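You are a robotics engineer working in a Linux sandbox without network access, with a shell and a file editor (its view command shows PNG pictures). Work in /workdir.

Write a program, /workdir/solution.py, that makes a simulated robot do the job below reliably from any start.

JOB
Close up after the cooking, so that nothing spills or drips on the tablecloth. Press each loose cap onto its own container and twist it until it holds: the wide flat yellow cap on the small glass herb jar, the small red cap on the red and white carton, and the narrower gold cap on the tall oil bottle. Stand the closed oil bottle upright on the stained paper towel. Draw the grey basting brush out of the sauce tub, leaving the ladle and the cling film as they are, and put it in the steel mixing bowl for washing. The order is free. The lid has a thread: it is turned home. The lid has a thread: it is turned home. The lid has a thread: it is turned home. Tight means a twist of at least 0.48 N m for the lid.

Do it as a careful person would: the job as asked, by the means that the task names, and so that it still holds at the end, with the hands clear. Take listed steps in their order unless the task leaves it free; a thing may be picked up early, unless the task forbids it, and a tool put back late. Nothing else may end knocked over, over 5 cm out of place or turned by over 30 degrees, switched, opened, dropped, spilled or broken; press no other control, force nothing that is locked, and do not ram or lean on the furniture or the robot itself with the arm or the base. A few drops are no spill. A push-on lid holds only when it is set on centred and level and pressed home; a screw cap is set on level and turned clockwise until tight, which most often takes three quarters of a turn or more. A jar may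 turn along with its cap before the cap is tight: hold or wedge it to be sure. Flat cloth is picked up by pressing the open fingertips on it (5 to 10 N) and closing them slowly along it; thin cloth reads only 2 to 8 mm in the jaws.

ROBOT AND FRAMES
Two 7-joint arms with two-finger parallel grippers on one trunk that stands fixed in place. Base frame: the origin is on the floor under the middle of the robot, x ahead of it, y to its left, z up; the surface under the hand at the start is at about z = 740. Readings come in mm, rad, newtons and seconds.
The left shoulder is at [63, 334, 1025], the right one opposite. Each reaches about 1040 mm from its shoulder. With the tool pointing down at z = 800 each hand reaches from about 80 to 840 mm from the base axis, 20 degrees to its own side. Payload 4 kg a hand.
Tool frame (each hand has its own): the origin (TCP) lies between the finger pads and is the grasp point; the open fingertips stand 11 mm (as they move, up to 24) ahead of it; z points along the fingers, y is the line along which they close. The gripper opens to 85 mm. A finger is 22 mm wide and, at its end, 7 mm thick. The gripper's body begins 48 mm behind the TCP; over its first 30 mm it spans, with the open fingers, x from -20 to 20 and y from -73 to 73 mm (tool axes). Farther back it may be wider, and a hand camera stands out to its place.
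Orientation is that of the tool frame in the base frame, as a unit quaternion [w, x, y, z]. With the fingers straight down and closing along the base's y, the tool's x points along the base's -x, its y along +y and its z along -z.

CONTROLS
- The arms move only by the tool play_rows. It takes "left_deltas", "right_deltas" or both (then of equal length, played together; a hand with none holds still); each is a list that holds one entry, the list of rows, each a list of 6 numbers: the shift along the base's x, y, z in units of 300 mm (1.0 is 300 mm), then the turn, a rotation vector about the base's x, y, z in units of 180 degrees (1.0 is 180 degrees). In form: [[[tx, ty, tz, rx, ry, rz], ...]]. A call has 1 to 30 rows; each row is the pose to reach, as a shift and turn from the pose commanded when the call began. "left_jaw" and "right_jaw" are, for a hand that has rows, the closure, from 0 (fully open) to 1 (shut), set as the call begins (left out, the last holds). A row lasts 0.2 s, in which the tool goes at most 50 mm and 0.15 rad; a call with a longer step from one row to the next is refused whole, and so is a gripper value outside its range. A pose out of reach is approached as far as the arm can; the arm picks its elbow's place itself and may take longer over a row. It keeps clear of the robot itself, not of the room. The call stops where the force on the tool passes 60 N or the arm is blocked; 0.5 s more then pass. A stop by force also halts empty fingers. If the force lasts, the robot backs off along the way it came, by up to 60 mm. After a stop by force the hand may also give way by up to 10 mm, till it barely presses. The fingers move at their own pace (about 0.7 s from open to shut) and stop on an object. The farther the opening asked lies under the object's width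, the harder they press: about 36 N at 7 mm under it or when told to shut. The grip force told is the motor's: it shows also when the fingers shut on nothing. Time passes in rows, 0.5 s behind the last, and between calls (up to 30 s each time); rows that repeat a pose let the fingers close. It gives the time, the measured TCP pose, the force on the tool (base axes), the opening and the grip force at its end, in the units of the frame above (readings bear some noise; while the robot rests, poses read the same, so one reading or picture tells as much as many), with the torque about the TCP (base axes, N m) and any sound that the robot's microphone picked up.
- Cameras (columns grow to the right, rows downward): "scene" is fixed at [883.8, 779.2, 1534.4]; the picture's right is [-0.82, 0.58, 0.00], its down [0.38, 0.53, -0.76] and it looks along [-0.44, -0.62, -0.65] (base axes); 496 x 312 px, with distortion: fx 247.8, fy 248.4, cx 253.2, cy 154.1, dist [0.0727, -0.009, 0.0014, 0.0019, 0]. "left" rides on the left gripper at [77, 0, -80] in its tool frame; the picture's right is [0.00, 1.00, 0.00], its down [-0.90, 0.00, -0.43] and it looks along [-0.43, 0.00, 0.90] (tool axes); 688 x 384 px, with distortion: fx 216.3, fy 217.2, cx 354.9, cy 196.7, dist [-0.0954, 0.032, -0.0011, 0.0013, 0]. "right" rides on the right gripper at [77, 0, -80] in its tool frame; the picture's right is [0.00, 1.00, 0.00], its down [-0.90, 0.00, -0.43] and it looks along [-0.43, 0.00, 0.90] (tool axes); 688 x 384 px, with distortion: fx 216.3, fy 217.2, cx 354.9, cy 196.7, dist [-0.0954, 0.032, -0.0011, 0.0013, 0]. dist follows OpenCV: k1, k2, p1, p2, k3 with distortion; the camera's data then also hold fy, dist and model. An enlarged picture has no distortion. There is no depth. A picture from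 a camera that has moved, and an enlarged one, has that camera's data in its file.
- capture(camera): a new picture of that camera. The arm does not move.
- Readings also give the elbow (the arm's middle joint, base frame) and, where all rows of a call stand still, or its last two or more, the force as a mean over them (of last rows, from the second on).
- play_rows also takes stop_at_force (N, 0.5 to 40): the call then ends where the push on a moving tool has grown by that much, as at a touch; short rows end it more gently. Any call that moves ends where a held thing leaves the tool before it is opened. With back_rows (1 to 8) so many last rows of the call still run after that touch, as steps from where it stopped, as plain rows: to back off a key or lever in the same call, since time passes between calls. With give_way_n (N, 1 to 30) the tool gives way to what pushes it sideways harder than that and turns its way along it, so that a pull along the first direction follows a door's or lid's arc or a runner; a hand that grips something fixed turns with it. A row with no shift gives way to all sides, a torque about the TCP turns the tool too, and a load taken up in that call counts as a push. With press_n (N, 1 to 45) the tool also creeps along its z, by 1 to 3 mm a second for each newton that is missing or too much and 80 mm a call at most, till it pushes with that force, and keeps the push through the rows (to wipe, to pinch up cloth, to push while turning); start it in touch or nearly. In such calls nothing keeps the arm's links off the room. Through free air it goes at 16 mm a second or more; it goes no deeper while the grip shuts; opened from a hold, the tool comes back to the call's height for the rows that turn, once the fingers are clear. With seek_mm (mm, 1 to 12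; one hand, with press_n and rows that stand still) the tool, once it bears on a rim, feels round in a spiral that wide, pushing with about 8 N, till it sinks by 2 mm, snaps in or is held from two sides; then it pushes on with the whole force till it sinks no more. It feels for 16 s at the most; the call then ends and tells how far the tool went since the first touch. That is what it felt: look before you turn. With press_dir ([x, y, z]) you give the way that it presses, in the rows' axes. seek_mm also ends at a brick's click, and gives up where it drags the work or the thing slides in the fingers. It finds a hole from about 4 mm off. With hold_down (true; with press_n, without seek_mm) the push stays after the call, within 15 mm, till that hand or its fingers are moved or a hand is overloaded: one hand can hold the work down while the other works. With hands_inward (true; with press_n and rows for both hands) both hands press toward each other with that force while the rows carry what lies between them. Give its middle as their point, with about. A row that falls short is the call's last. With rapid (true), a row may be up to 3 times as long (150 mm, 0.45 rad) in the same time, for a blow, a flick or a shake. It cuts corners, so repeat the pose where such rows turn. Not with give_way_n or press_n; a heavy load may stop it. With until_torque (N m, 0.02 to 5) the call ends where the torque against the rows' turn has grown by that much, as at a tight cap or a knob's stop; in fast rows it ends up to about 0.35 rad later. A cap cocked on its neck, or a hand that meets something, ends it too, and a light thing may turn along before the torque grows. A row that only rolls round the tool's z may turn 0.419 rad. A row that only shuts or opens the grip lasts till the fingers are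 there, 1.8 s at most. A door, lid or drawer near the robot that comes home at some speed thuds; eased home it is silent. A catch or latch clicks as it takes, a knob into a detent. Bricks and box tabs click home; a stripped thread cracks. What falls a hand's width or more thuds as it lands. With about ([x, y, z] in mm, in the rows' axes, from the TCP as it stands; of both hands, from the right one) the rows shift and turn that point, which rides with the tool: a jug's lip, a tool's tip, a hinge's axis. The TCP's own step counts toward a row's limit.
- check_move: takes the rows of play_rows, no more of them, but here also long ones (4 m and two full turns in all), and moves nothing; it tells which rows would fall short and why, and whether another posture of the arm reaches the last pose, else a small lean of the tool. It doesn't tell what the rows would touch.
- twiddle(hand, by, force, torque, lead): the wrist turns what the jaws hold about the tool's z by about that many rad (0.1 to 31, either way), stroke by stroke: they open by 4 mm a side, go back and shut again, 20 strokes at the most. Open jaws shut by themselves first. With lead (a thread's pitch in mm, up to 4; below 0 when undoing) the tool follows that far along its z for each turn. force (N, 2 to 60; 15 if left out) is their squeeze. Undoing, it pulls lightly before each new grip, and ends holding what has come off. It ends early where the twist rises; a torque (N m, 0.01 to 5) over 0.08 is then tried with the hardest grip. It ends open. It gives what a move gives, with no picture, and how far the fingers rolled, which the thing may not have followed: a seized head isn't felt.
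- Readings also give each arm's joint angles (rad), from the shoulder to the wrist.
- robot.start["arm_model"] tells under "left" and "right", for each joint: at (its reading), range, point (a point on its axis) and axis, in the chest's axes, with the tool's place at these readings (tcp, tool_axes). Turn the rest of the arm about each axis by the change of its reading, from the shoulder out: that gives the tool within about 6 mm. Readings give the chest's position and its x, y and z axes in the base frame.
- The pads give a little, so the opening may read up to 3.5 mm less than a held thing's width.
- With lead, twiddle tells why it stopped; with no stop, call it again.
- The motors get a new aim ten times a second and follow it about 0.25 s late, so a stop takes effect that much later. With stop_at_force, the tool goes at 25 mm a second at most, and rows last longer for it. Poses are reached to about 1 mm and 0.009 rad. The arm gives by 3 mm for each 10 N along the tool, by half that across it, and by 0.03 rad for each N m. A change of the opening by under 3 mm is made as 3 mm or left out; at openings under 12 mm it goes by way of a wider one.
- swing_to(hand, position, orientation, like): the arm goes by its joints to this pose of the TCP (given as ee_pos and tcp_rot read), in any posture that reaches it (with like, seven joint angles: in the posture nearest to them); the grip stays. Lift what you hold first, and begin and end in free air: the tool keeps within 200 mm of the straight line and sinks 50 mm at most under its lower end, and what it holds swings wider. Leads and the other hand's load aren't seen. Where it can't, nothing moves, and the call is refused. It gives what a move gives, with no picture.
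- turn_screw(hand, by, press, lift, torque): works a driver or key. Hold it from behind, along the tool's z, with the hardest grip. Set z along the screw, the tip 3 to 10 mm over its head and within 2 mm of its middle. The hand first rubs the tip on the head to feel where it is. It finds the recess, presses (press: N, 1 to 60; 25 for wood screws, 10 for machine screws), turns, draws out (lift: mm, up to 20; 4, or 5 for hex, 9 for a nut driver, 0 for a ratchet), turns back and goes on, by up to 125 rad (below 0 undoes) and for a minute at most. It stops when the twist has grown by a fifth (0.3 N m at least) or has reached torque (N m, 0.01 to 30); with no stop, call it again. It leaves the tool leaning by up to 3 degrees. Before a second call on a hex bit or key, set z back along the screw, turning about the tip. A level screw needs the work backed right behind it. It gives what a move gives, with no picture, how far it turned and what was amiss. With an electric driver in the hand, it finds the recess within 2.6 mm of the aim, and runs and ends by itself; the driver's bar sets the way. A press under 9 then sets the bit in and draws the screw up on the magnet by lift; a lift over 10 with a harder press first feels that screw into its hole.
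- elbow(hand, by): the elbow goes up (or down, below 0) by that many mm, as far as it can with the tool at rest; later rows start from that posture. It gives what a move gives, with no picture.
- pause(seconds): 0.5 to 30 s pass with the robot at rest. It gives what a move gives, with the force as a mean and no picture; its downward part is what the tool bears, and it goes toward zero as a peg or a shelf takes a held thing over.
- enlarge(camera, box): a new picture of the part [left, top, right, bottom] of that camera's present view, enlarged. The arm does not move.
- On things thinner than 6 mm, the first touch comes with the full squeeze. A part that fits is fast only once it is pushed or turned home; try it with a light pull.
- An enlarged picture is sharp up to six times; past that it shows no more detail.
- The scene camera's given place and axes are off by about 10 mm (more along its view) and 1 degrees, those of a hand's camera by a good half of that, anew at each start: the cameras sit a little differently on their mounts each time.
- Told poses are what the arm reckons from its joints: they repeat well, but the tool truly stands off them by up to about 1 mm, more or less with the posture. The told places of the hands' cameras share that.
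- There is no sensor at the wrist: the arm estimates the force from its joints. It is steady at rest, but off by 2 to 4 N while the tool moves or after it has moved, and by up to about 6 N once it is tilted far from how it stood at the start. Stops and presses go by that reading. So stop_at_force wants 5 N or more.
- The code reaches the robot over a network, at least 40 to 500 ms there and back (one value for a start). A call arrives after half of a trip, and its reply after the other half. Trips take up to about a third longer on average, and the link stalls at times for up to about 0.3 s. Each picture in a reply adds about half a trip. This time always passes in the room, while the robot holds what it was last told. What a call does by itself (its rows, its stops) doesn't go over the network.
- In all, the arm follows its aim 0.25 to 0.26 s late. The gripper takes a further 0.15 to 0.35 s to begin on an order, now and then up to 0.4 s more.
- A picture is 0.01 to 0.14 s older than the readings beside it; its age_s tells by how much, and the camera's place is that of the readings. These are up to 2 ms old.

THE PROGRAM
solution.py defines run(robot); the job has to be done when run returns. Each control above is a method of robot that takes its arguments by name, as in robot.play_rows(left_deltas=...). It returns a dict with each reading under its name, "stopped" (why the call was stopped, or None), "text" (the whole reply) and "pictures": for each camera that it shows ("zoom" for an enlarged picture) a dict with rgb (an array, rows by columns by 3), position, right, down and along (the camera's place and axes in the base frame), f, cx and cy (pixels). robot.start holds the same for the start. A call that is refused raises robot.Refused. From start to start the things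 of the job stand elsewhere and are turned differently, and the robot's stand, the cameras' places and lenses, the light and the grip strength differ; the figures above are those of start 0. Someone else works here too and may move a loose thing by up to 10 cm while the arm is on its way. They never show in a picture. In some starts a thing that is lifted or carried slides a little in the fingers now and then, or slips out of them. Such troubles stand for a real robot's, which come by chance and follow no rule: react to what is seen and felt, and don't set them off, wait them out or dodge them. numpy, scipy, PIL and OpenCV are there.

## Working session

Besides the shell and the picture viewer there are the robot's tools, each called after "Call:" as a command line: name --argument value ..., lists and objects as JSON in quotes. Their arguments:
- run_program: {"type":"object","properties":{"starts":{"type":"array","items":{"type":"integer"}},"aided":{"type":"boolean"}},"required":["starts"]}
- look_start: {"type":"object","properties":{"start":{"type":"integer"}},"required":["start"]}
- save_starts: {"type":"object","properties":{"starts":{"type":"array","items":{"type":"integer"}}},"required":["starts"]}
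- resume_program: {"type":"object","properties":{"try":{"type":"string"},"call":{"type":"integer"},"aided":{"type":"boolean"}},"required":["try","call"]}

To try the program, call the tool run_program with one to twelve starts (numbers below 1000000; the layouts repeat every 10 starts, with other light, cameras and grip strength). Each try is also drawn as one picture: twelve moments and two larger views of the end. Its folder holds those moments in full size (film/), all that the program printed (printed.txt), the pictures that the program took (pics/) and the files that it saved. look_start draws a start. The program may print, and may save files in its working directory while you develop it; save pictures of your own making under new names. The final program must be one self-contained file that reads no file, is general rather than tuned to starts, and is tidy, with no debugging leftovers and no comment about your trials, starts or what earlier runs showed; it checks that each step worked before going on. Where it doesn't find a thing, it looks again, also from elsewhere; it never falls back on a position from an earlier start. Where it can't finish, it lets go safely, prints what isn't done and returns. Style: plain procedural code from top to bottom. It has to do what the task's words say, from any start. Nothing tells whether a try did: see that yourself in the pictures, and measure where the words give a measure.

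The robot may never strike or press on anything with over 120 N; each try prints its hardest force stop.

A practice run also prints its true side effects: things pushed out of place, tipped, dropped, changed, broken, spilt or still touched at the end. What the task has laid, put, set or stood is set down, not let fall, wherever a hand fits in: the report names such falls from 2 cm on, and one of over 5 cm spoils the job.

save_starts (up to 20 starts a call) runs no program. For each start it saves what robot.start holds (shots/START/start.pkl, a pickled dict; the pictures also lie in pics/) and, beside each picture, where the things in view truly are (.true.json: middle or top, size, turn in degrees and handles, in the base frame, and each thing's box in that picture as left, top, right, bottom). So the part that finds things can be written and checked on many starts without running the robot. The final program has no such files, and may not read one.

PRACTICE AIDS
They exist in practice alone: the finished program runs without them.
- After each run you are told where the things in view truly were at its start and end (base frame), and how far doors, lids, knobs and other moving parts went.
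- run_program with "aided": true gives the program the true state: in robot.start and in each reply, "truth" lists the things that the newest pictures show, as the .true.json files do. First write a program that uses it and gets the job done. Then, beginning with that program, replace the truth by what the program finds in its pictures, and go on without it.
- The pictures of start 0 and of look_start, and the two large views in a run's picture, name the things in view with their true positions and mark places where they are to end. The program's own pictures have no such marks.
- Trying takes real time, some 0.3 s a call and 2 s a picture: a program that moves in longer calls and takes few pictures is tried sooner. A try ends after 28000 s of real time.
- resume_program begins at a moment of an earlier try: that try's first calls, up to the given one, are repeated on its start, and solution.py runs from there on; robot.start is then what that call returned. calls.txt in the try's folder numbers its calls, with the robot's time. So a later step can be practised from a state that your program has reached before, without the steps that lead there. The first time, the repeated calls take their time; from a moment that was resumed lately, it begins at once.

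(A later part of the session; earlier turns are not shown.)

```bash
cd /workdir && ls && wc -l src/* && cat build.sh && cat src/p1_model.py
```

```text
__pycache__
build.sh
dbg.py
ds.py
dump.py
e1.py
e2.py
e3.py
e4.py
e5.py
fake.py
fk.sh
layouts.py
lib.py
lint.py
m.py
mk.sh
mont.py
old
pics
pr.sh
runs
shots
show.py
sides.py
solution.py
src
start0
sub.py
t.py
t1.py
t2.py
t3.py
t4.py
t5.py
t6.py
t7.py
t8.py
tplan.py
v
vb.py
vis.py
x1.py
   17 src/dbg.py
  265 src/p1_model.py
  304 src/p2_plan.py
  166 src/p3_move.py
  211 src/p4_see.py
  254 src/p5_look.py
  423 src/p6_steps.py
 1640 total
# sh build.sh [final]
if [ "$1" = final ]; then cat src/p1_model.py src/p2_plan.py src/p3_move.py src/p4_see.py src/p5_look.py src/p6_steps.py | grep -v '#DBG' > solution.py
else cat src/p1_model.py src/p2_plan.py src/p3_move.py src/p4_see.py src/p5_look.py src/dbg.py src/p6_steps.py > solution.py; fi
python3 -m py_compile solution.py && wc -l solution.py
"""Cap the herb jar, the carton and the oil bottle, stand the bottle on the paper towel and put
the basting brush in the steel bowl.

One hand holds a container from the side while the other sets its cap on and twists it. Things are
found with the hand cameras; every hold and path is checked against a sphere model of both arms.
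Units are mm, rad, N and N m, in the base frame.
"""
from itertools import islice

import cv2
import numpy as np
from scipy.optimize import least_squares
from scipy.sparse import coo_matrix
from scipy.sparse.csgraph import dijkstra
from scipy.spatial.transform import Rotation

TABLE = 740.0
HANDS = ("left", "right")
OTHER = {"left": "right", "right": "left"}
UP = np.array([0.0, 0.0, 1.0])
DOWN = np.diag([-1.0, 1.0, -1.0])
OPEN = 85.0
NOTHING = np.zeros((0, 4))
CAMERA = np.array([77.0, 0.0, -80.0])
CAMERA_AXES = np.array([[0, 1, 0], [-0.903, 0, -0.429], [-0.429, 0, 0.903]])  # right, down, along

# Shapes as upright prisms: half length, half width, corner radius, height.
SHAPES = {
    "jar": [(22, 22, 22, 82), (20, 20, 20, 105)],
    "carton": [(38, 24, 0, 123), (16, 16, 16, 137)],
    "bottle": [(31, 31, 10, 200), (26, 26, 20, 220), (17, 17, 17, 293)],
    "yellow cap": [(20, 20, 20, 18)],
    "red cap": [(14, 14, 14, 11)],
    "gold cap": [(17, 17, 17, 20)],
    "bowl": [(118, 118, 118, 112)],
    "brush": [(100, 25, 20, 175)],
}
CAPS = {"yellow cap": (39.0, 18.0), "red cap": (27.0, 11.0), "gold cap": (33.0, 20.0)}  # diameter, height
CAP_OF = {"jar": "yellow cap", "carton": "red cap", "bottle": "gold cap"}
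TOP_HEIGHT = {"jar": 100.0, "carton": 133.0, "bottle": 288.0, "bowl": 110.0,
              "yellow cap": 18.0, "red cap": 11.0, "gold cap": 20.0}
CAP_DEPTH = {"jar": 12.0, "carton": 5.5, "bottle": 14.5}  # how far a cap goes down over the neck
HOLD_HEIGHTS = {"jar": (45, 35, 58), "carton": (70, 50, 90), "bottle": (176, 160, 140)}
# Grips from above: width across the jaws and height of the fingertips.
TOP_GRIPS = {"yellow cap": (39.0, 3.5), "red cap": (27.0, 2.5), "gold cap": (33.0, 3.5),
             "jar": (43.0, 58.0), "carton": (47.0, 92.0), "bottle": (27.0, 245.0)}
LOOKOUTS = {"left": [(400, 520, 1180), (380, 290, 1180)],
            "right": [(320, -500, 1180), (320, -270, 1180), (320, -40, 1180)]}
LOOKOUT_SHIFTS = ((0, 0, 0), (130, 115, 0), (-20, -115, -30))
GRIP_ROOM = 5.0    # clearance wanted round the hand that grips from above
HOLD_ROOM = 9.0    # and round the two hands while a cap is twisted
LIFTS = (10, 32, 150)  # heights at which a container may be carried
TIGHT = 0.75       # twist at which a cap is left
TIGHT_ENOUGH = 0.56  # twist that will do where the fingers slip before that
TRIES = 5

S = {}        # the robot, its last readings and what is known of its arms and cameras
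THINGS = {}   # name -> [x, y, yaw] of what stands on the table
RANDOM = np.random.default_rng(0)


class Trouble(Exception):
    """A step did not work."""


# ---------------------------------------------------------------- geometry and arm model

def turned(axis, angle):
    return Rotation.from_rotvec(np.multiply.outer(angle, axis)).as_matrix()


def heading(angle):
    return np.array([np.cos(angle), np.sin(angle), 0.0])


def wrapped(angle, period=2 * np.pi):
    return (angle + period / 2) % period - period / 2


def at(xy, height):
    return np.array([xy[0], xy[1], TABLE + height])


def from_above(yaw, lean=0.0):
    """Fingers down, the camera on the side opposite to heading(yaw), leaning about the closing line."""
    return turned(UP, yaw) @ DOWN @ turned([0, 1, 0], lean)


def yaw_of(rot):
    return np.arctan2(-rot[0, 1], rot[1, 1])


def from_side(azimuth, dip, camera_up):
    along = heading(azimuth) * np.cos(dip) - UP * np.sin(dip)
    closing = heading(azimuth + (-np.pi / 2 if camera_up else np.pi / 2))
    return np.stack([np.cross(closing, along), closing, along], axis=1)


def tip_length(opening):
    """How far the fingertips stand ahead of the TCP."""
    sine = 0.643 - (OPEN - opening) / 114.3
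    return 11.0 + 57.15 * (np.sqrt(1 - sine ** 2) - 0.766)


def load_arms(start):
    chest = np.array(start["chest position"], float)
    for hand in HANDS:
        model = start["arm_model"][hand]
        axes = np.array(model["axis"], float)
        S[hand] = {"at": np.array(model["at"]), "range": np.array(model["range"]),
                   "points": model["point"] + chest, "axes": axes / np.linalg.norm(axes, axis=1)[:, None],
                   "tcp": model["tcp"] + chest, "tool": np.array(model["tool_axes"]).T,
                   "camera": np.zeros(6), "load": NOTHING, "grip": None}


def forward(hand, q):
    """TCP places, tool axes, joint places and joint axes for a batch of postures."""
    arm, q = S[hand], np.atleast_2d(q)
    rot, shift = np.tile(np.eye(3), (len(q), 1, 1)), np.zeros((len(q), 3))
    points, axes = [], []
    for i in range(7):
        points.append(rot @ arm["points"][i] + shift)
        axes.append(rot @ arm["axes"][i])
        rot = rot @ turned(arm["axes"][i], q[:, i] - arm["at"][i])
        shift = points[-1] - rot @ arm["points"][i]
    return rot @ arm["tcp"] + shift, rot @ arm["tool"], np.stack(points, 1), np.stack(axes, 1)


def inverse(hand, pos, rot, seeds, steps=30):
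    """Postures near the seeds that reach the pose, and which of them do."""
    q, limits = np.atleast_2d(np.array(seeds, float)), S[hand]["range"]
    for _ in range(steps):
        tcp, tool, points, axes = forward(hand, q)
        error = np.hstack([(pos - tcp) / 300, Rotation.from_matrix(rot @ tool.transpose(0, 2, 1)).as_rotvec()])
        if np.abs(error).max() < 1e-4:
            break
        jac = np.concatenate([np.cross(axes, tcp[:, None] - points) / 300, axes], 2)
        step = (jac @ np.linalg.solve(jac.transpose(0, 2, 1) @ jac + 1e-3 * np.eye(6), error[..., None]))[..., 0]
        step *= np.minimum(1, 0.5 / (np.abs(step).max(1, keepdims=True) + 1e-9))
        q = np.clip(q + step, limits[:, 0] + 0.1, limits[:, 1] - 0.1)
    return q, np.abs(error).max(1) < 2e-3


def postures(hand, pos, rot):
    """Elbow-up postures that reach the pose, those farthest from the joints' ends first."""
    arm = S[hand]
    wrist = pos - 310 * rot[:, 2] - arm["points"][1]
    if not 260 < np.linalg.norm(wrist) < 722:
        return np.zeros((0, 7))
    first = arm["axes"][0][2] * np.arctan2(wrist[1], wrist[0])
    seeds = [[first + swivel, 0.6, -swivel, 1.5, roll, bend, last] for swivel in (0, -0.7, 0.7)
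             for roll, bend in ((0, 1.2), (1.4, 1), (-1.4, 1), (1.4, -1), (-1.4, -1), (0, -1)) for last in (-1.6, 1.6)]
    q, good = inverse(hand, pos, rot, seeds)
    q = q[good]
    spread = (q - arm["range"].mean(1)) / (np.ptp(arm["range"], axis=1) / 2)
    cost = (spread[:, :6] ** 4).sum(1) + 0.3 * spread[:, 6] ** 8 + 0.4 * q[:, 2] ** 2 + 0.05 * q[:, 4] ** 2
    return q[np.argsort(cost)]


# ---------------------------------------------------------------- clearances

def hand_spheres(opening):
    """Rows of x, y, z, radius in the tool frame; the first FINGER_SPHERES rows are the fingers."""
    tip, half = tip_length(opening), opening / 2
    knuckle = 61 - (OPEN - opening) / 7
    rows = [(x, side * (half + 6), tip - back, 6.5) for side in (-1, 1) for x in (-5.5, 5.5) for back in (6.5, 18, 31)]
    rows += [(x, side * ((half + 17) * (1 - f) + knuckle * f), (tip - 49) * (1 - f) - 80 * f, 13)
             for side in (-1, 1) for x in (-8, 8) for f in (0, 0.5, 1)]
    rows += [(0, y, -67, 20) for y in (-15, 15)] + [(0, y, -88, 21) for y in (-28, 28)]
    rows += [(x, y, -112, 17) for x, y in ((22, 0), (-22, 0), (16, 16), (16, -16), (-16, 16), (-16, -16))]
    rows += [(85, 0, -100, 21), (55, 0, -115, 14), (-43, 0, -97, 17), (-43, 0, -112, 17)]
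    rows += [(60, y, -154, 23) for y in (-27, 0, 27)]
    rows += [(0, 0, z, r) for z, r in ((-128, 40), (-160, 40), (-195, 39), (-230, 40), (-270, 46), (-310, 58))]
    return np.array(rows, float)


FINGER_SPHERES = 24


def placed(spheres, pos, rot):
    """Tool-frame spheres at a batch of poses."""
    pos, rot = np.reshape(pos, (-1, 3)), np.reshape(rot, (-1, 3, 3))
    centres = pos[:, None] + spheres[:, :3] @ rot.transpose(0, 2, 1)
    return np.concatenate([centres, np.broadcast_to(spheres[:, 3:], centres.shape[:2] + (1,))], 2)


def hand_and_load(hand, opening):
    return np.vstack([hand_spheres(opening), S[hand]["load"]])


def arm_spheres(hand, q, opening):
    """Spheres of the hand, its load, the forearm, the upper arm and the arm's foot."""
    tcp, tool, points, _ = forward(hand, q)
    parts = [placed(hand_and_load(hand, opening), tcp, tool)]
    for a, b, count, radius in ((5, 3, 7, 50), (3, 1, 8, 58), (1, 0, 2, 58)):
        f = np.linspace(1, 0, count, endpoint=False)[:, None]
        centres = points[:, None, a] * (1 - f) + points[:, None, b] * f
        parts.append(np.concatenate([centres, np.full(centres.shape[:2] + (1,), radius)], 2))
    return np.concatenate(parts, 1)


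def prisms(names):
    return [tuple(THINGS[name]) + shape for name in names if name in THINGS for shape in SHAPES.get(name, ())]


def body_spheres(name):
    """Spheres that fill a container standing at the origin."""
    if name == "carton":
        return np.array([(x, y, z, 16) for x in (-24, 0, 24) for y in (-10, 10) for z in (16, 40, 64, 88, 112)], float)
    if name == "jar":
        return np.array([(0, 0, z, 23) for z in (14, 30, 50, 70, 85)], float)
    body = [(x, y, z, 21) for x in (-12, 12) for y in (-12, 12) for z in range(18, 200, 28)]
    return np.array(body + [(0, 0, z, 19) for z in (215, 240, 260, 278)], float)


def surroundings():
    """The mast, the arms' feet and the dishes that stand beyond the bare strip of the table."""
    x, y = S["edge"] + 143, S["middle"] + 238
    anything = [(x + 350, 0, 0, 500, 1000, 0, 300)] * S["wary"]
    return anything + [
            (-40, 0, 0, 55, 45, 40, 900), (60, 330, 0, 48, 48, 48, 160), (60, -330, 0, 48, 48, 48, 160),
            (x + 620, y - 1000, 0, 490, 1000, 0, 20), (x + 615, y + 375, 0, 500, 500, 0, 150),
            (x + 380, y + 600, 0, 500, 500, 0, 110), (x + 900, 0, 0, 450, 2000, 0, 260),
            (x + 650, y - 1300, 0, 500, 500, 0, 130)]


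def gap_to_prisms(spheres, shapes):
    """Least distance between the spheres of each pose and the prisms."""
    gap = np.full(len(spheres), 1e3)
    for x, y, yaw, long, wide, corner, height in shapes:
        dx, dy = spheres[..., 0] - x, spheres[..., 1] - y
        u = np.abs(dx * np.cos(yaw) + dy * np.sin(yaw)) - long + corner
        v = np.abs(dy * np.cos(yaw) - dx * np.sin(yaw)) - wide + corner
        flat = np.hypot(np.maximum(u, 0), np.maximum(v, 0)) + np.minimum(np.maximum(u, v), 0) - corner
        above = spheres[..., 2] - TABLE - height
        distance = np.where((flat > 0) & (above > 0), np.hypot(flat, above), np.maximum(flat, above))
        gap = np.minimum(gap, (distance - spheres[..., 3]).min(1))
    return gap


def gap_to_room(spheres, without=(), table=True):
    gap = gap_to_prisms(spheres, prisms(name for name in THINGS if name not in without) + surroundings())
    return np.minimum(gap, (spheres[..., 2] - spheres[..., 3]).min(1) - TABLE) if table else gap


def gap_to_bowl(spheres):
    """Least distance between any of the spheres and the bowl's wall."""
    offsets = spheres[..., :3] - at(THINGS["bowl"], TOP_HEIGHT["bowl"])
    out, up = np.hypot(offsets[..., 0], offsets[..., 1]), offsets[..., 2]
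    return (np.where(up < 0, np.abs(np.hypot(out, up) - 110), np.hypot(out - 112, up)) - spheres[..., 3]).min()


def gap_between(spheres, others):
    """Least distance between the spheres of each pose and one set of other spheres."""
    a, b = spheres[..., :3], others[:, :3]
    squared = (a ** 2).sum(-1)[..., None] + (b ** 2).sum(-1) - 2 * a @ b.T
    return (np.sqrt(np.maximum(squared, 0)) - spheres[..., 3:] - others[:, 3]).min((1, 2))


def arm_gap(hand, q, opening, others=None, without=(), table=True):
    """Clearance of postures from the room, from the arm's own shoulder and from the other arm."""
    spheres = arm_spheres(hand, q, opening)
    gap = gap_to_room(spheres[:, :-2], without, table)
    gap = np.minimum(gap, gap_between(spheres[:, :-17], spheres[0, -2:]))
    return gap if others is None else np.minimum(gap, gap_between(spheres, others))
```

```bash
cd /workdir && cat src/p2_plan.py src/p3_move.py
```

```text
# ---------------------------------------------------------------- planning

def joint_line(a, b):
    return np.linspace(a, b, int(np.abs(b - a).max() / 0.04) + 2)


def plan_path(hand, start, goal, opening, others):
    """Postures to pass through from start to goal, keeping well clear except near the two ends."""
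    ends = arm_gap(hand, [start, goal], opening, others)

    def free(a, b):
        line = joint_line(a, b)
        need = np.minimum(30, np.minimum(ends[0] - 3 + 25 * np.abs(line - start).max(1),
                                         ends[1] - 3 + 25 * np.abs(line - goal).max(1)))
        return all(np.all(arm_gap(hand, line[part], opening, others) > need[part])
                   for part in (slice(None, None, 5), slice(None)))

    limits = S[hand]["range"] + [0.1, -0.1]
    trees = [[[start]], [[goal]]]
    if free(start, goal):
        return [goal]
    for tree, end in zip(trees, (start, goal)):
        pos, rot = (part[0] for part in forward(hand, end)[:2])
        for back, rise in ((0, 70), (70, 0), (50, 50), (130, 30), (110, 110)):
            via, good = inverse(hand, pos - back * rot[:, 2] + rise * UP, rot, end)
            if good[0] and free(end, via[0]):
                tree.append([end, via[0]])
    for attempt in range(800):
        mine, theirs = trees[attempt % 2], trees[1 - attempt % 2]
        branch = mine[RANDOM.integers(len(mine))]
        via = branch[-1] + RANDOM.uniform(0, 0.6) * (theirs[0][0] - branch[-1]) + RANDOM.normal(0, RANDOM.uniform(0.1, 0.45), 7)
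        via = np.clip(via, limits[:, 0], limits[:, 1])
        if not free(branch[-1], via):
            continue
        mine.append(branch + [via])
        for far in sorted(theirs, key=lambda b: np.abs(b[-1] - via).sum())[:2]:
            if free(via, far[-1]):
                path = (mine[-1] + far[::-1])[::1 - 2 * (attempt % 2)]
                short = [0]
                while short[-1] < len(path) - 1:
                    short.append(next(j for j in range(len(path) - 1, short[-1], -1)
                                      if j == short[-1] + 1 or free(path[short[-1]], path[j])))
                return [path[j] for j in short[1:]]
    return None


def follow(hand, q, points, rots):
    """Postures that take the tool from q through the poses in straight lines, or None."""
    line = [q]
    for point, rot in zip(points, np.broadcast_to(rots, (len(points), 3, 3))):
        q, good = inverse(hand, point, rot, q)
        if not good[0] or np.abs(q[0] - line[-1]).max() > 0.8:
            return None
        line.append(q[0])
    return np.array(line)


def plan_glide(hand, goal, goal_rot, goal_q, opening, others):
    """Tool poses up, across and down to the goal, no higher than needed, or None."""
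    q = joints(hand)
    start, rot = pose(hand)
    tilt = Rotation.align_vectors([goal_rot[:, 2]], [rot[:, 2]])[0].as_rotvec()
    roll = Rotation.from_matrix((turned(tilt, 1.0) @ rot).T @ goal_rot).as_rotvec()[2]
    wanted = (goal_q[6] - q[6]) * np.sign(forward(hand, q)[3][0, 6] @ rot[:, 2])
    roll = wanted + wrapped(roll - wanted)
    ends = arm_gap(hand, [q, goal_q], opening, others)
    aside = np.cross(UP, goal - start) / (np.linalg.norm((goal - start)[:2]) + 1e-6)
    top = max(start[2], goal[2])
    routes = [[start, start, (start + goal) / 2, goal, goal]]
    for rise, swerve in ((0, 0), (0, 90), (0, -90), (60, 0), (60, 120), (60, -120), (130, 0), (200, 0), (280, 0)):
        a, b = np.r_[start[:2], top + rise], np.r_[goal[:2], top + rise]
        routes.append([start, a, (a + b) / 2 + swerve * aside, b, goal])
    for corners in routes:
        points, shares = [], []
        for a, b, begun, done in zip(corners, corners[1:], (0, 0, 0.5, 1), (0, 0.5, 1, 1)):
            count = int(np.ceil(max(np.linalg.norm(b - a) / 38, (done - begun) * np.hypot(roll, np.linalg.norm(tilt)) / 0.125)))
            points += list(np.linspace(a, b, count + 1)[1:])
            shares += list(np.linspace(begun, done, count + 1)[1:])
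        points, shares = np.array(points + [goal]), np.array(shares + [1.0])
        rots = turned(tilt, shares) @ rot @ turned(UP, roll * shares)
        need = np.minimum(25, np.minimum(ends[0] - 3 + np.linalg.norm(points - start, axis=1) / 12,
                                         ends[1] - 3 + np.linalg.norm(points - goal, axis=1) / 12))
        if np.any(gap_to_room(placed(hand_and_load(hand, opening), points, rots)) < need):
            continue
        way = follow(hand, q, points, rots)
        if way is not None and np.abs(way[:, 6]).max() < 2.85 and np.abs(way[-1] - goal_q).max() < 1.2 \
                and np.all(arm_gap(hand, way[1:], opening, others) > need):
            return points, rots
    return None


def top_grips(name, need):
    """Grips from straight above by the right hand that have that much room, the best first."""
    width, tips = TOP_GRIPS[name]
    yaws = THINGS[name][2] + np.array([0, np.pi]) if name == "carton" else np.radians(np.arange(0, 360, 10))
    line = at(THINGS[name], tips + tip_length(width)) + np.linspace(0, 120, 7)[:, None] * UP
    rots = from_above(yaws)
    spheres = placed(hand_spheres(width + 18), np.tile(line, (len(yaws), 1)), np.repeat(rots, 7, 0))
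    gaps = gap_to_room(spheres, (name,), table=False).reshape(-1, 7).min(1)
    for k in np.argsort(-np.minimum(gaps, 25) + 2 * np.cos(yaws)):
        for q in postures("right", line[0], rots[k])[:3] if gaps[k] >= need else ():
            way = follow("right", q, line[2::2], rots[k])
            if way is not None and np.abs(way[:, 6]).max() < 2.8 and \
                    arm_gap("right", way, width + 18, without=(name,), table=False).min() >= need - 1:
                yield {"pos": line[0], "before": line[-1], "rot": rots[k], "yaw": yaws[k], "q": way[-1],
                       "q there": q, "width": width, "opening": width + 18}
                break


def plan_top_grip(name, need):
    return next(top_grips(name, need), None)


def twist_sweep(name):
    """The right arm's postures over the container, round the last joint clockwise, and their spheres."""
    diameter = CAPS[CAP_OF[name]][0]
    pos = at(THINGS[name], TOP_HEIGHT[name] - 12 + tip_length(diameter))
    for q in postures("right", pos, from_above(np.pi))[:1]:
        sweep = np.tile(q, (37, 1))
        sweep[:, 6] = np.linspace(-2.7, 2.7, 37) * -S["right"]["axes"][0][2]
        spheres = arm_spheres("right", sweep, diameter + 12)
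        return sweep, spheres[:, :-17], gap_to_room(spheres[:, :-2], (name, CAP_OF[name]))
    return None


def plan_twist(sweep, holding, coming, least):
    """The best free stroke of that sweep beside the holding hand, and where in it to let that hand come, or None."""
    q, spheres, gaps = sweep
    gaps, passing, best = np.minimum(gaps, gap_between(spheres, holding)), gap_between(spheres, coming), None
    for need in (least + 12, least + 8, least + 4, least):
        for first, end in np.flatnonzero(np.diff(np.r_[0, gaps > need, 0])).reshape(-1, 2):
            steps = min(end - first - 1, 16)
            first += (end - first - 1 - steps) // 2
            wait = first + np.argmax(np.minimum(passing[first:first + steps + 1], 20))
            score = min(steps, 12) * 1.5 + need - least
            if steps >= 6 and passing[wait] > least and (best is None or score > best["score"]):
                best = {"q": q[wait], "yaw": yaw_of(forward("right", q[wait])[1][0]), "stroke": 0.15 * steps,
                        "used": 0.15 * (wait - first), "score": score}
    return best


def side_grips(name, need):
    """Grips from the left side that the hand alone has room for, the best first."""
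    yaw, cap = THINGS[name][2], CAP_OF[name]
    if name == "jar":
        sides = [(azimuth, 43.0) for azimuth in np.radians(np.arange(-150, -15, 15))]
    else:
        widths = (47.0, 75.0) if name == "carton" else (62.0, 62.0)
        sides = [(yaw + k * np.pi / 2, widths[k % 2]) for k in range(4) if np.sin(yaw + k * np.pi / 2) < -0.3]
    grips = []
    for azimuth, width in sides:
        opening = min(OPEN, width + 26)
        kinds = [(rank, height, dip, up, back, rise) for rank, height in enumerate(HOLD_HEIGHTS[name])
                 for dip in (0.1, 0.3, 0.5) for up in (True, False) for back, rise in ((80, 25), (60, 70), (25, 110))]
        rots = np.array([from_side(azimuth, dip, up) for _, _, dip, up, _, _ in kinds])
        lines = np.array([at(THINGS[name], height) - rot[:, 2] * (tip_length(width) - 15)
                          + np.linspace(0, 1, 6)[:, None] * (UP * rise - heading(azimuth) * back)
                          for (_, height, _, _, back, rise), rot in zip(kinds, rots)])
        spheres = placed(hand_spheres(opening), lines, np.repeat(rots, 6, 0))
        gaps = np.minimum(gap_to_room(spheres, (name, cap)), gap_to_prisms(spheres[:, FINGER_SPHERES:], prisms([name])) + 6)
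        gaps = np.minimum(gaps.reshape(-1, 6).min(1), gap_to_prisms(spheres[5::6], prisms([name])) + 6)
        gaps = np.minimum(gaps, gap_to_room(placed(hand_spheres(width), lines[:, 0], rots), (name, cap)))
        for (rank, _, dip, up, _, rise), rot, line, gap in zip(kinds, rots, lines, gaps):
            if gap >= need:
                merit = min(gap, 22) - 10 * abs(dip - (0.3 if name == "bottle" else 0)) - rise / 30 - 1.5 * rank - 3 * (not up) - 9 * np.sin(azimuth) \
                    - (6 if width > 70 else 0)
                grips.append((merit, line, rot, width, opening))
    return sorted(grips, key=lambda grip: -grip[0])


def plan_hold(name, need):
    """A side grip by the left hand that leaves the right hand room to twist the cap, or None."""
    grips, without = side_grips(name, need), (name, CAP_OF[name])
    sweep = twist_sweep(name) if grips else None
    if sweep is None:
        return None
    pairs = []
    for grip in grips[:150]:
        _, line, rot, width, opening = grip
        twist = plan_twist(sweep, placed(hand_spheres(width), line[0], rot)[0],
                           np.vstack(placed(hand_spheres(opening), line[[0, 2, 5]], [rot] * 3)), need)
        if twist is not None:
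            pairs.append((grip[0] + twist["score"],) + grip[1:])
    tried = []
    for score, line, rot, width, opening in sorted(pairs, key=lambda pair: -pair[0]):
        if len(tried) > 14 or sum(rot.tobytes() == key for key in tried) > 1:
            continue
        tried.append(rot.tobytes())
        for q in postures("left", line[0], rot)[:5]:
            way = follow("left", q, line[1:], rot)
            if way is None or arm_gap("left", way, opening, without=without).min() < need - 1 \
                    or gap_to_room(arm_spheres("left", way, opening)[:, -17:-2]).min() < 25:
                continue
            twist = plan_twist(sweep, arm_spheres("left", q, width)[0],
                               np.vstack(arm_spheres("left", way[[0, 2, 5]], opening)), need)
            if twist is not None:
                return {"pos": line[0], "before": line[-1], "rot": rot, "q": way[-1], "width": width,
                        "opening": opening, "twist": twist, "score": score}
    return None


def cheapest_way(costs, first, last):
    """The cells of the cheapest way through a grid, or None."""
    cells = np.arange(costs.size).reshape(costs.shape)
    pairs = [(cells[:-1], cells[1:], 1), (cells[:, :-1], cells[:, 1:], 1),
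             (cells[:-1, :-1], cells[1:, 1:], 1.41), (cells[:-1, 1:], cells[1:, :-1], 1.41)]
    a, b, length = (np.concatenate([np.broadcast_to(pair[k], pair[0].shape).ravel() for pair in pairs]) for k in range(3))
    graph = coo_matrix((length * (costs.flat[a] + costs.flat[b]), (a, b)), (costs.size, costs.size))
    totals, previous = dijkstra(graph.tocsr(), directed=False, indices=last, return_predecessors=True)
    way = [first]
    while way[-1] != last and totals[first] < 1e5:
        way.append(previous[way[-1]])
    return way if way[-1] == last else None


def plan_carry(hand, q, name, width, goal, spins, lifts):
    """Tool poses that carry a gripped container upright to the goal, over the table and as low as can be."""
    tcp, tool = (part[0] for part in forward(hand, q)[:2])
    start, end = at(THINGS[name], 0), at(goal, 0)
    xs = np.arange(min(start[0], end[0], S["edge"] + 40) - 5, S["edge"] + 440, 10)
    ys = np.arange(min(start[1], end[1]) - 100, max(start[1], end[1]) + 100, 10)
    feet = np.array([at((x, y), 0) for x in xs for y in ys])
    first, last = (np.linalg.norm(feet - point, axis=1).argmin() for point in (start, end))
    feet[last], feet[first] = end, start
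    gone, to_go = np.linalg.norm(feet - start, axis=1), np.linalg.norm(feet - end, axis=1)
    for lift in lifts:
        for spin in spins:
            spun = turned(UP, spin * (gone + 1e-6) / (gone + to_go + 1e-6))
            tcps, tools = feet + lift * UP + spun @ (tcp - start), spun @ tool
            spheres = np.concatenate([placed(body_spheres(name), feet + lift * UP, spun @ turned(UP, THINGS[name][2])),
                                      placed(hand_spheres(width), tcps, tools)], 1)
            gaps = gap_to_room(spheres, (name,), table=False)
            reach = np.linalg.norm(tcps - 310 * tools[:, :, 2] - S[hand]["points"][1], axis=1)
            need = np.minimum(9, np.minimum(gaps[first] - 2.5 + gone / 15, gaps[last] - 2.5 + to_go / 15))
            costs = 1 + np.maximum(35 - gaps, 0) ** 2 / 150 + 1e6 * ((gaps < need) | (reach < 255) | (reach > 726))
            cells = cheapest_way(costs.reshape(len(xs), len(ys)), first, last) if gaps[last] > 2 else None
            if cells is None:
                continue
            cells = cells[:-1:2] + [last] * (1 + (first == last))
            way = follow(hand, q, tcps[cells], tools[cells])
            if way is not None and gap_to_room(arm_spheres(hand, way, width)[:, -17:-2], (name,)).min() > 15:
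                return {"tcps": tcps[cells], "tools": tools[cells], "way": way, "lift": lift, "spin": spin}
    return None


def free_places(name):
    """Places and turns for a container on bare table, near and roomy ones first."""
    x, y, yaw = THINGS[name]
    others = [n for n in THINGS if n != name]
    shifts = np.array([(dx, dy) for dx in range(-200, 201, 20) for dy in range(-240, 461, 20)], float)
    shifts = shifts[x + shifts[:, 0] >= min(x, S["edge"] + 43)]
    feet, places = np.c_[shifts + (x, y), np.full(len(shifts), TABLE)], []
    for spin in [0] + ([wrapped(np.radians(80) - yaw, np.pi)] if name == "carton" else []):
        body = placed(body_spheres(name), feet, np.tile(turned(UP, yaw + spin), (len(feet), 1, 1)))
        gaps = gap_to_prisms(body, prisms(others) + surroundings())
        costs = np.hypot(*shifts.T) + 15 * abs(spin)
        for other in others:
            if other in CAP_OF or other in CAPS:
                costs += 1.2 * np.maximum((110 if other in CAP_OF else 85) - gap_to_prisms(body, prisms([other])), 0)
        kept = []
        for k in np.argsort(costs):
            if gaps[k] > 16 and all(np.hypot(*(shifts[k] - shifts[j])) > 15 + len(kept) * 1.5 for j in kept):
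                kept.append(k)
        places += [(costs[k], [feet[k, 0], feet[k, 1], yaw + spin]) for k in kept if np.any(shifts[k]) or abs(spin) > 0.2]
    return sorted(places)


def plan_shift(name, place, need, lifts):
    """A grip from above with which the right hand can carry a container to the place, or None."""
    spin = wrapped(place[2] - THINGS[name][2]) if name == "carton" else 0.0
    for grip in islice(top_grips(name, need), 0, 9, 1 if name == "carton" else 3):
        route = plan_carry("right", grip["q there"], name, grip["width"], place, [spin], lifts)
        if route is not None and np.abs(route["way"][:, 6]).max() < 2.6:
            return dict(grip, spin=spin)
    return None


def plan_room(name):
    """Which container to move where so that this one and its cap can be worked on: name and place, or None."""
    cap = CAP_OF[name]
    cap_is_free = cap not in THINGS or plan_top_grip(cap, GRIP_ROOM) is not None
    spot = np.array([[list(at(THINGS[name if cap_is_free else cap], 10)) + [0]]])
    near = {mover: gap_to_prisms(spot, prisms([mover]))[0] for mover in CAP_OF if mover in THINGS}
    movers = [mover for mover in near if near[mover] < 250 and plan_top_grip(mover, GRIP_ROOM)]
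    moves = sorted((cost + 0.5 * max(near[mover], 0), mover, place) for mover in movers
                   for cost, place in free_places(mover))
    partial = []
    for cost, mover, place in moves[:70]:
        home, THINGS[mover] = THINGS[mover], place
        frees_cap = cap not in THINGS or plan_top_grip(cap, GRIP_ROOM + 2) is not None
        solves = frees_cap and plan_hold(name, HOLD_ROOM + 2) is not None
        gain = min(gap_to_prisms(spot, prisms([mover]))[0], 120) - near[mover]
        THINGS[mover] = home
        if solves and plan_shift(mover, place, GRIP_ROOM, LIFTS[:2]):
            return mover, place
        if solves or (gain > 30 and not (cap_is_free and mover == name)):
            partial.append((cost - 300 * frees_cap - 3 * gain, mover, place))
    for lifts in (LIFTS[:2], LIFTS[2:]):
        for _, mover, place in sorted(partial)[:8]:
            if plan_shift(mover, place, GRIP_ROOM, lifts):
                return mover, place
    return None


# ---------------------------------------------------------------- moving

def act(control, **arguments):
    reply = getattr(S["robot"], control)(**arguments)
    S["now"] = {**S["now"], **reply}
    heard(reply)  #DBG
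    return reply


def pose(hand):
    w, x, y, z = S["now"][hand + "_tcp_rot"]
    return np.array(S["now"][hand + "_ee_pos"], float), Rotation.from_quat([x, y, z, w]).as_matrix()


def joints(hand):
    return np.array(S["now"][hand + "_joint angles"], float)


def jaw_width(hand):
    return S["now"][hand + "_width"]


def still_held(hand):
    grip = S[hand]["grip"]
    return grip is not None and jaw_width(hand) > grip.get("shut", OPEN) + 2


def other_arm(hand):
    return arm_spheres(OTHER[hand], joints(OTHER[hand]), jaw_width(OTHER[hand]))[0]


def play(hand, rows, **options):
    return act("play_rows", **{hand + "_deltas": [np.asarray(rows, float).tolist()]}, **options)


def set_jaws(hand, opening):
    """Drive the fingers to that opening; 0 grips with full force."""
    play(hand, np.zeros((1, 6)), **{hand + "_jaw": float(np.clip(1 - opening / OPEN, 0, 1))})
    return jaw_width(hand)


def travel(hand, points, rots, pace=30.0, **options):
    """Take the tool through the poses in straight lines, at pace mm a row; returns why it stopped, or None."""
    pos, rot = pose(hand)
    stations = []
    for point, goal in zip(points, rots):
        turn = Rotation.from_matrix(goal @ rot.T).as_rotvec()
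        count = int(max(np.linalg.norm(point - pos) / pace, np.linalg.norm(turn) / min(0.135, pace / 200))) + 1
        stations += [(pos + f * (point - pos), Rotation.from_rotvec(f * turn).as_matrix() @ rot)
                     for f in np.arange(1, count + 1) / count]
        pos, rot = point, goal
    pos, rot = pose(hand)
    for first in range(0, len(stations), 23):
        part = stations[first:first + 23]
        reply = play(hand, [np.r_[(p - pos) / 300, Rotation.from_matrix(r @ rot.T).as_rotvec() / np.pi]
                            for p, r in part], **options)
        pos, rot = part[-1]
        if reply["stopped"]:
            return reply["stopped"]
        if np.linalg.norm(pose(hand)[0] - pos) > 12:
            return "the arm fell short"
    return None


def move(hand, pos, rot=None, pace=30.0, **options):
    """A straight move that must not meet anything."""
    stopped = travel(hand, [np.asarray(pos, float)], [pose(hand)[1] if rot is None else rot], pace, **options)
    if stopped:
        raise Trouble(f"{hand} hand: {stopped}")


def settle(hand, pos, rot):
    """Take out what is left of the way to a pose."""
    for _ in range(3):
        now, tool = pose(hand)
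        shift, turn = pos - now, Rotation.from_matrix(rot @ tool.T).as_rotvec()
        if np.linalg.norm(shift) < 0.4 and np.linalg.norm(turn) < 0.005:
            break
        play(hand, [0.6 * np.r_[shift / 300, turn / np.pi]])


def hop(hand, pos, rot, q, splits=2):
    """One swing by the joints, in halves if the arm refuses it whole."""
    x, y, z, w = Rotation.from_matrix(rot).as_quat().tolist()
    try:
        reply = act("swing_to", hand=hand, position=np.asarray(pos, float).tolist(), orientation=[w, x, y, z],
                    like=q.tolist())
    except S["robot"].Refused as refusal:
        if not splits:
            raise Trouble(f"{hand} hand: {refusal}")
        half = (joints(hand) + q) / 2
        hop(hand, *(part[0] for part in forward(hand, half)[:2]), half, splits - 1)
        return hop(hand, pos, rot, q, splits - 1)
    if reply["stopped"]:
        raise Trouble(f"{hand} hand: {reply['stopped']}")


def free_posture(hand, pos, rot, need=15.0):
    """A posture for that pose that is clear of everything, preferably near the present one, or None."""
    found = postures(hand, pos, rot)[:8]
    if len(found):
        gaps = arm_gap(hand, found, jaw_width(hand), other_arm(hand))
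        costs = np.arange(len(found)) * 0.15 + np.abs(found - joints(hand)).max(1) - np.minimum(gaps, 40) / 40
        for k in np.argsort(costs):
            if gaps[k] > need:
                return found[k]
    return None


def go(hand, pos, rot, q=None):
    """Bring a hand to a pose through free air, round the other arm and all that stands on the table."""
    q = free_posture(hand, pos, rot) if q is None else q
    if q is None:
        raise Trouble(f"the {hand} hand cannot reach {np.round(pos)}")
    glide = plan_glide(hand, pos, rot, q, jaw_width(hand), other_arm(hand))
    note("go", hand, pos.round(), "glide" if glide else "swing")  #DBG
    if glide:
        stopped = travel(hand, *glide, pace=42)
        if stopped and "fell short" not in stopped:
            raise Trouble(f"{hand} hand: {stopped}")
        note("  off", stopped, (joints(hand) - q).round(2))  #DBG
        if not stopped and np.abs(joints(hand) - q).max() < (0.15 if rot[2, 2] > -0.8 else 0.45):
            return
    path = plan_path(hand, joints(hand), q, jaw_width(hand), other_arm(hand))
    if path is None:
        raise Trouble(f"the {hand} hand has no free way to {np.round(pos)}")
    stops, last = [], joints(hand)
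    for corner in path:
        tcps = forward(hand, np.linspace(last, corner, 9))[0]
        bulge = np.linalg.norm(tcps - np.linspace(tcps[0], tcps[-1], 9), axis=1).max()
        stops += list(np.linspace(last, corner, int(np.sqrt(bulge / 30)) + 2)[1:])
        last = corner
    for stop in stops[:-1]:
        hop(hand, *(part[0] for part in forward(hand, stop)[:2]), stop)
    hop(hand, pos, rot, q)


def raise_hand(hand):
    """Lift a hand straight up over all that stands on the table, as far as it goes freely."""
    pos, rot = pose(hand)
    for top in (1130, 1070, 1000):
        line = np.linspace(pos, np.r_[pos[:2], top], 7)[1:]
        way = follow(hand, joints(hand), line, rot) if pos[2] < top - 10 else None
        if way is not None:
            gaps = arm_gap(hand, way, jaw_width(hand), other_arm(hand))
            if gaps.min() > min(gaps[0], 15) - 2:
                travel(hand, line[-1:], [rot], pace=40)
                return


def go_high(hand, pos):
    """Bring a hand to a place high over the table, trusting nothing to stand where it stood."""
    S["wary"] = True
    S["wary"] = bool(arm_gap(hand, joints(hand), jaw_width(hand))[0] > 0)
    try:
        go(hand, np.asarray(pos, float), from_above(np.pi, 0.3))
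    finally:
        S["wary"] = False


def park(hand):
    if np.linalg.norm(pose(hand)[0] - LOOKOUTS[hand][0]) > 10:
        raise_hand(hand)
        go_high(hand, LOOKOUTS[hand][0])
```

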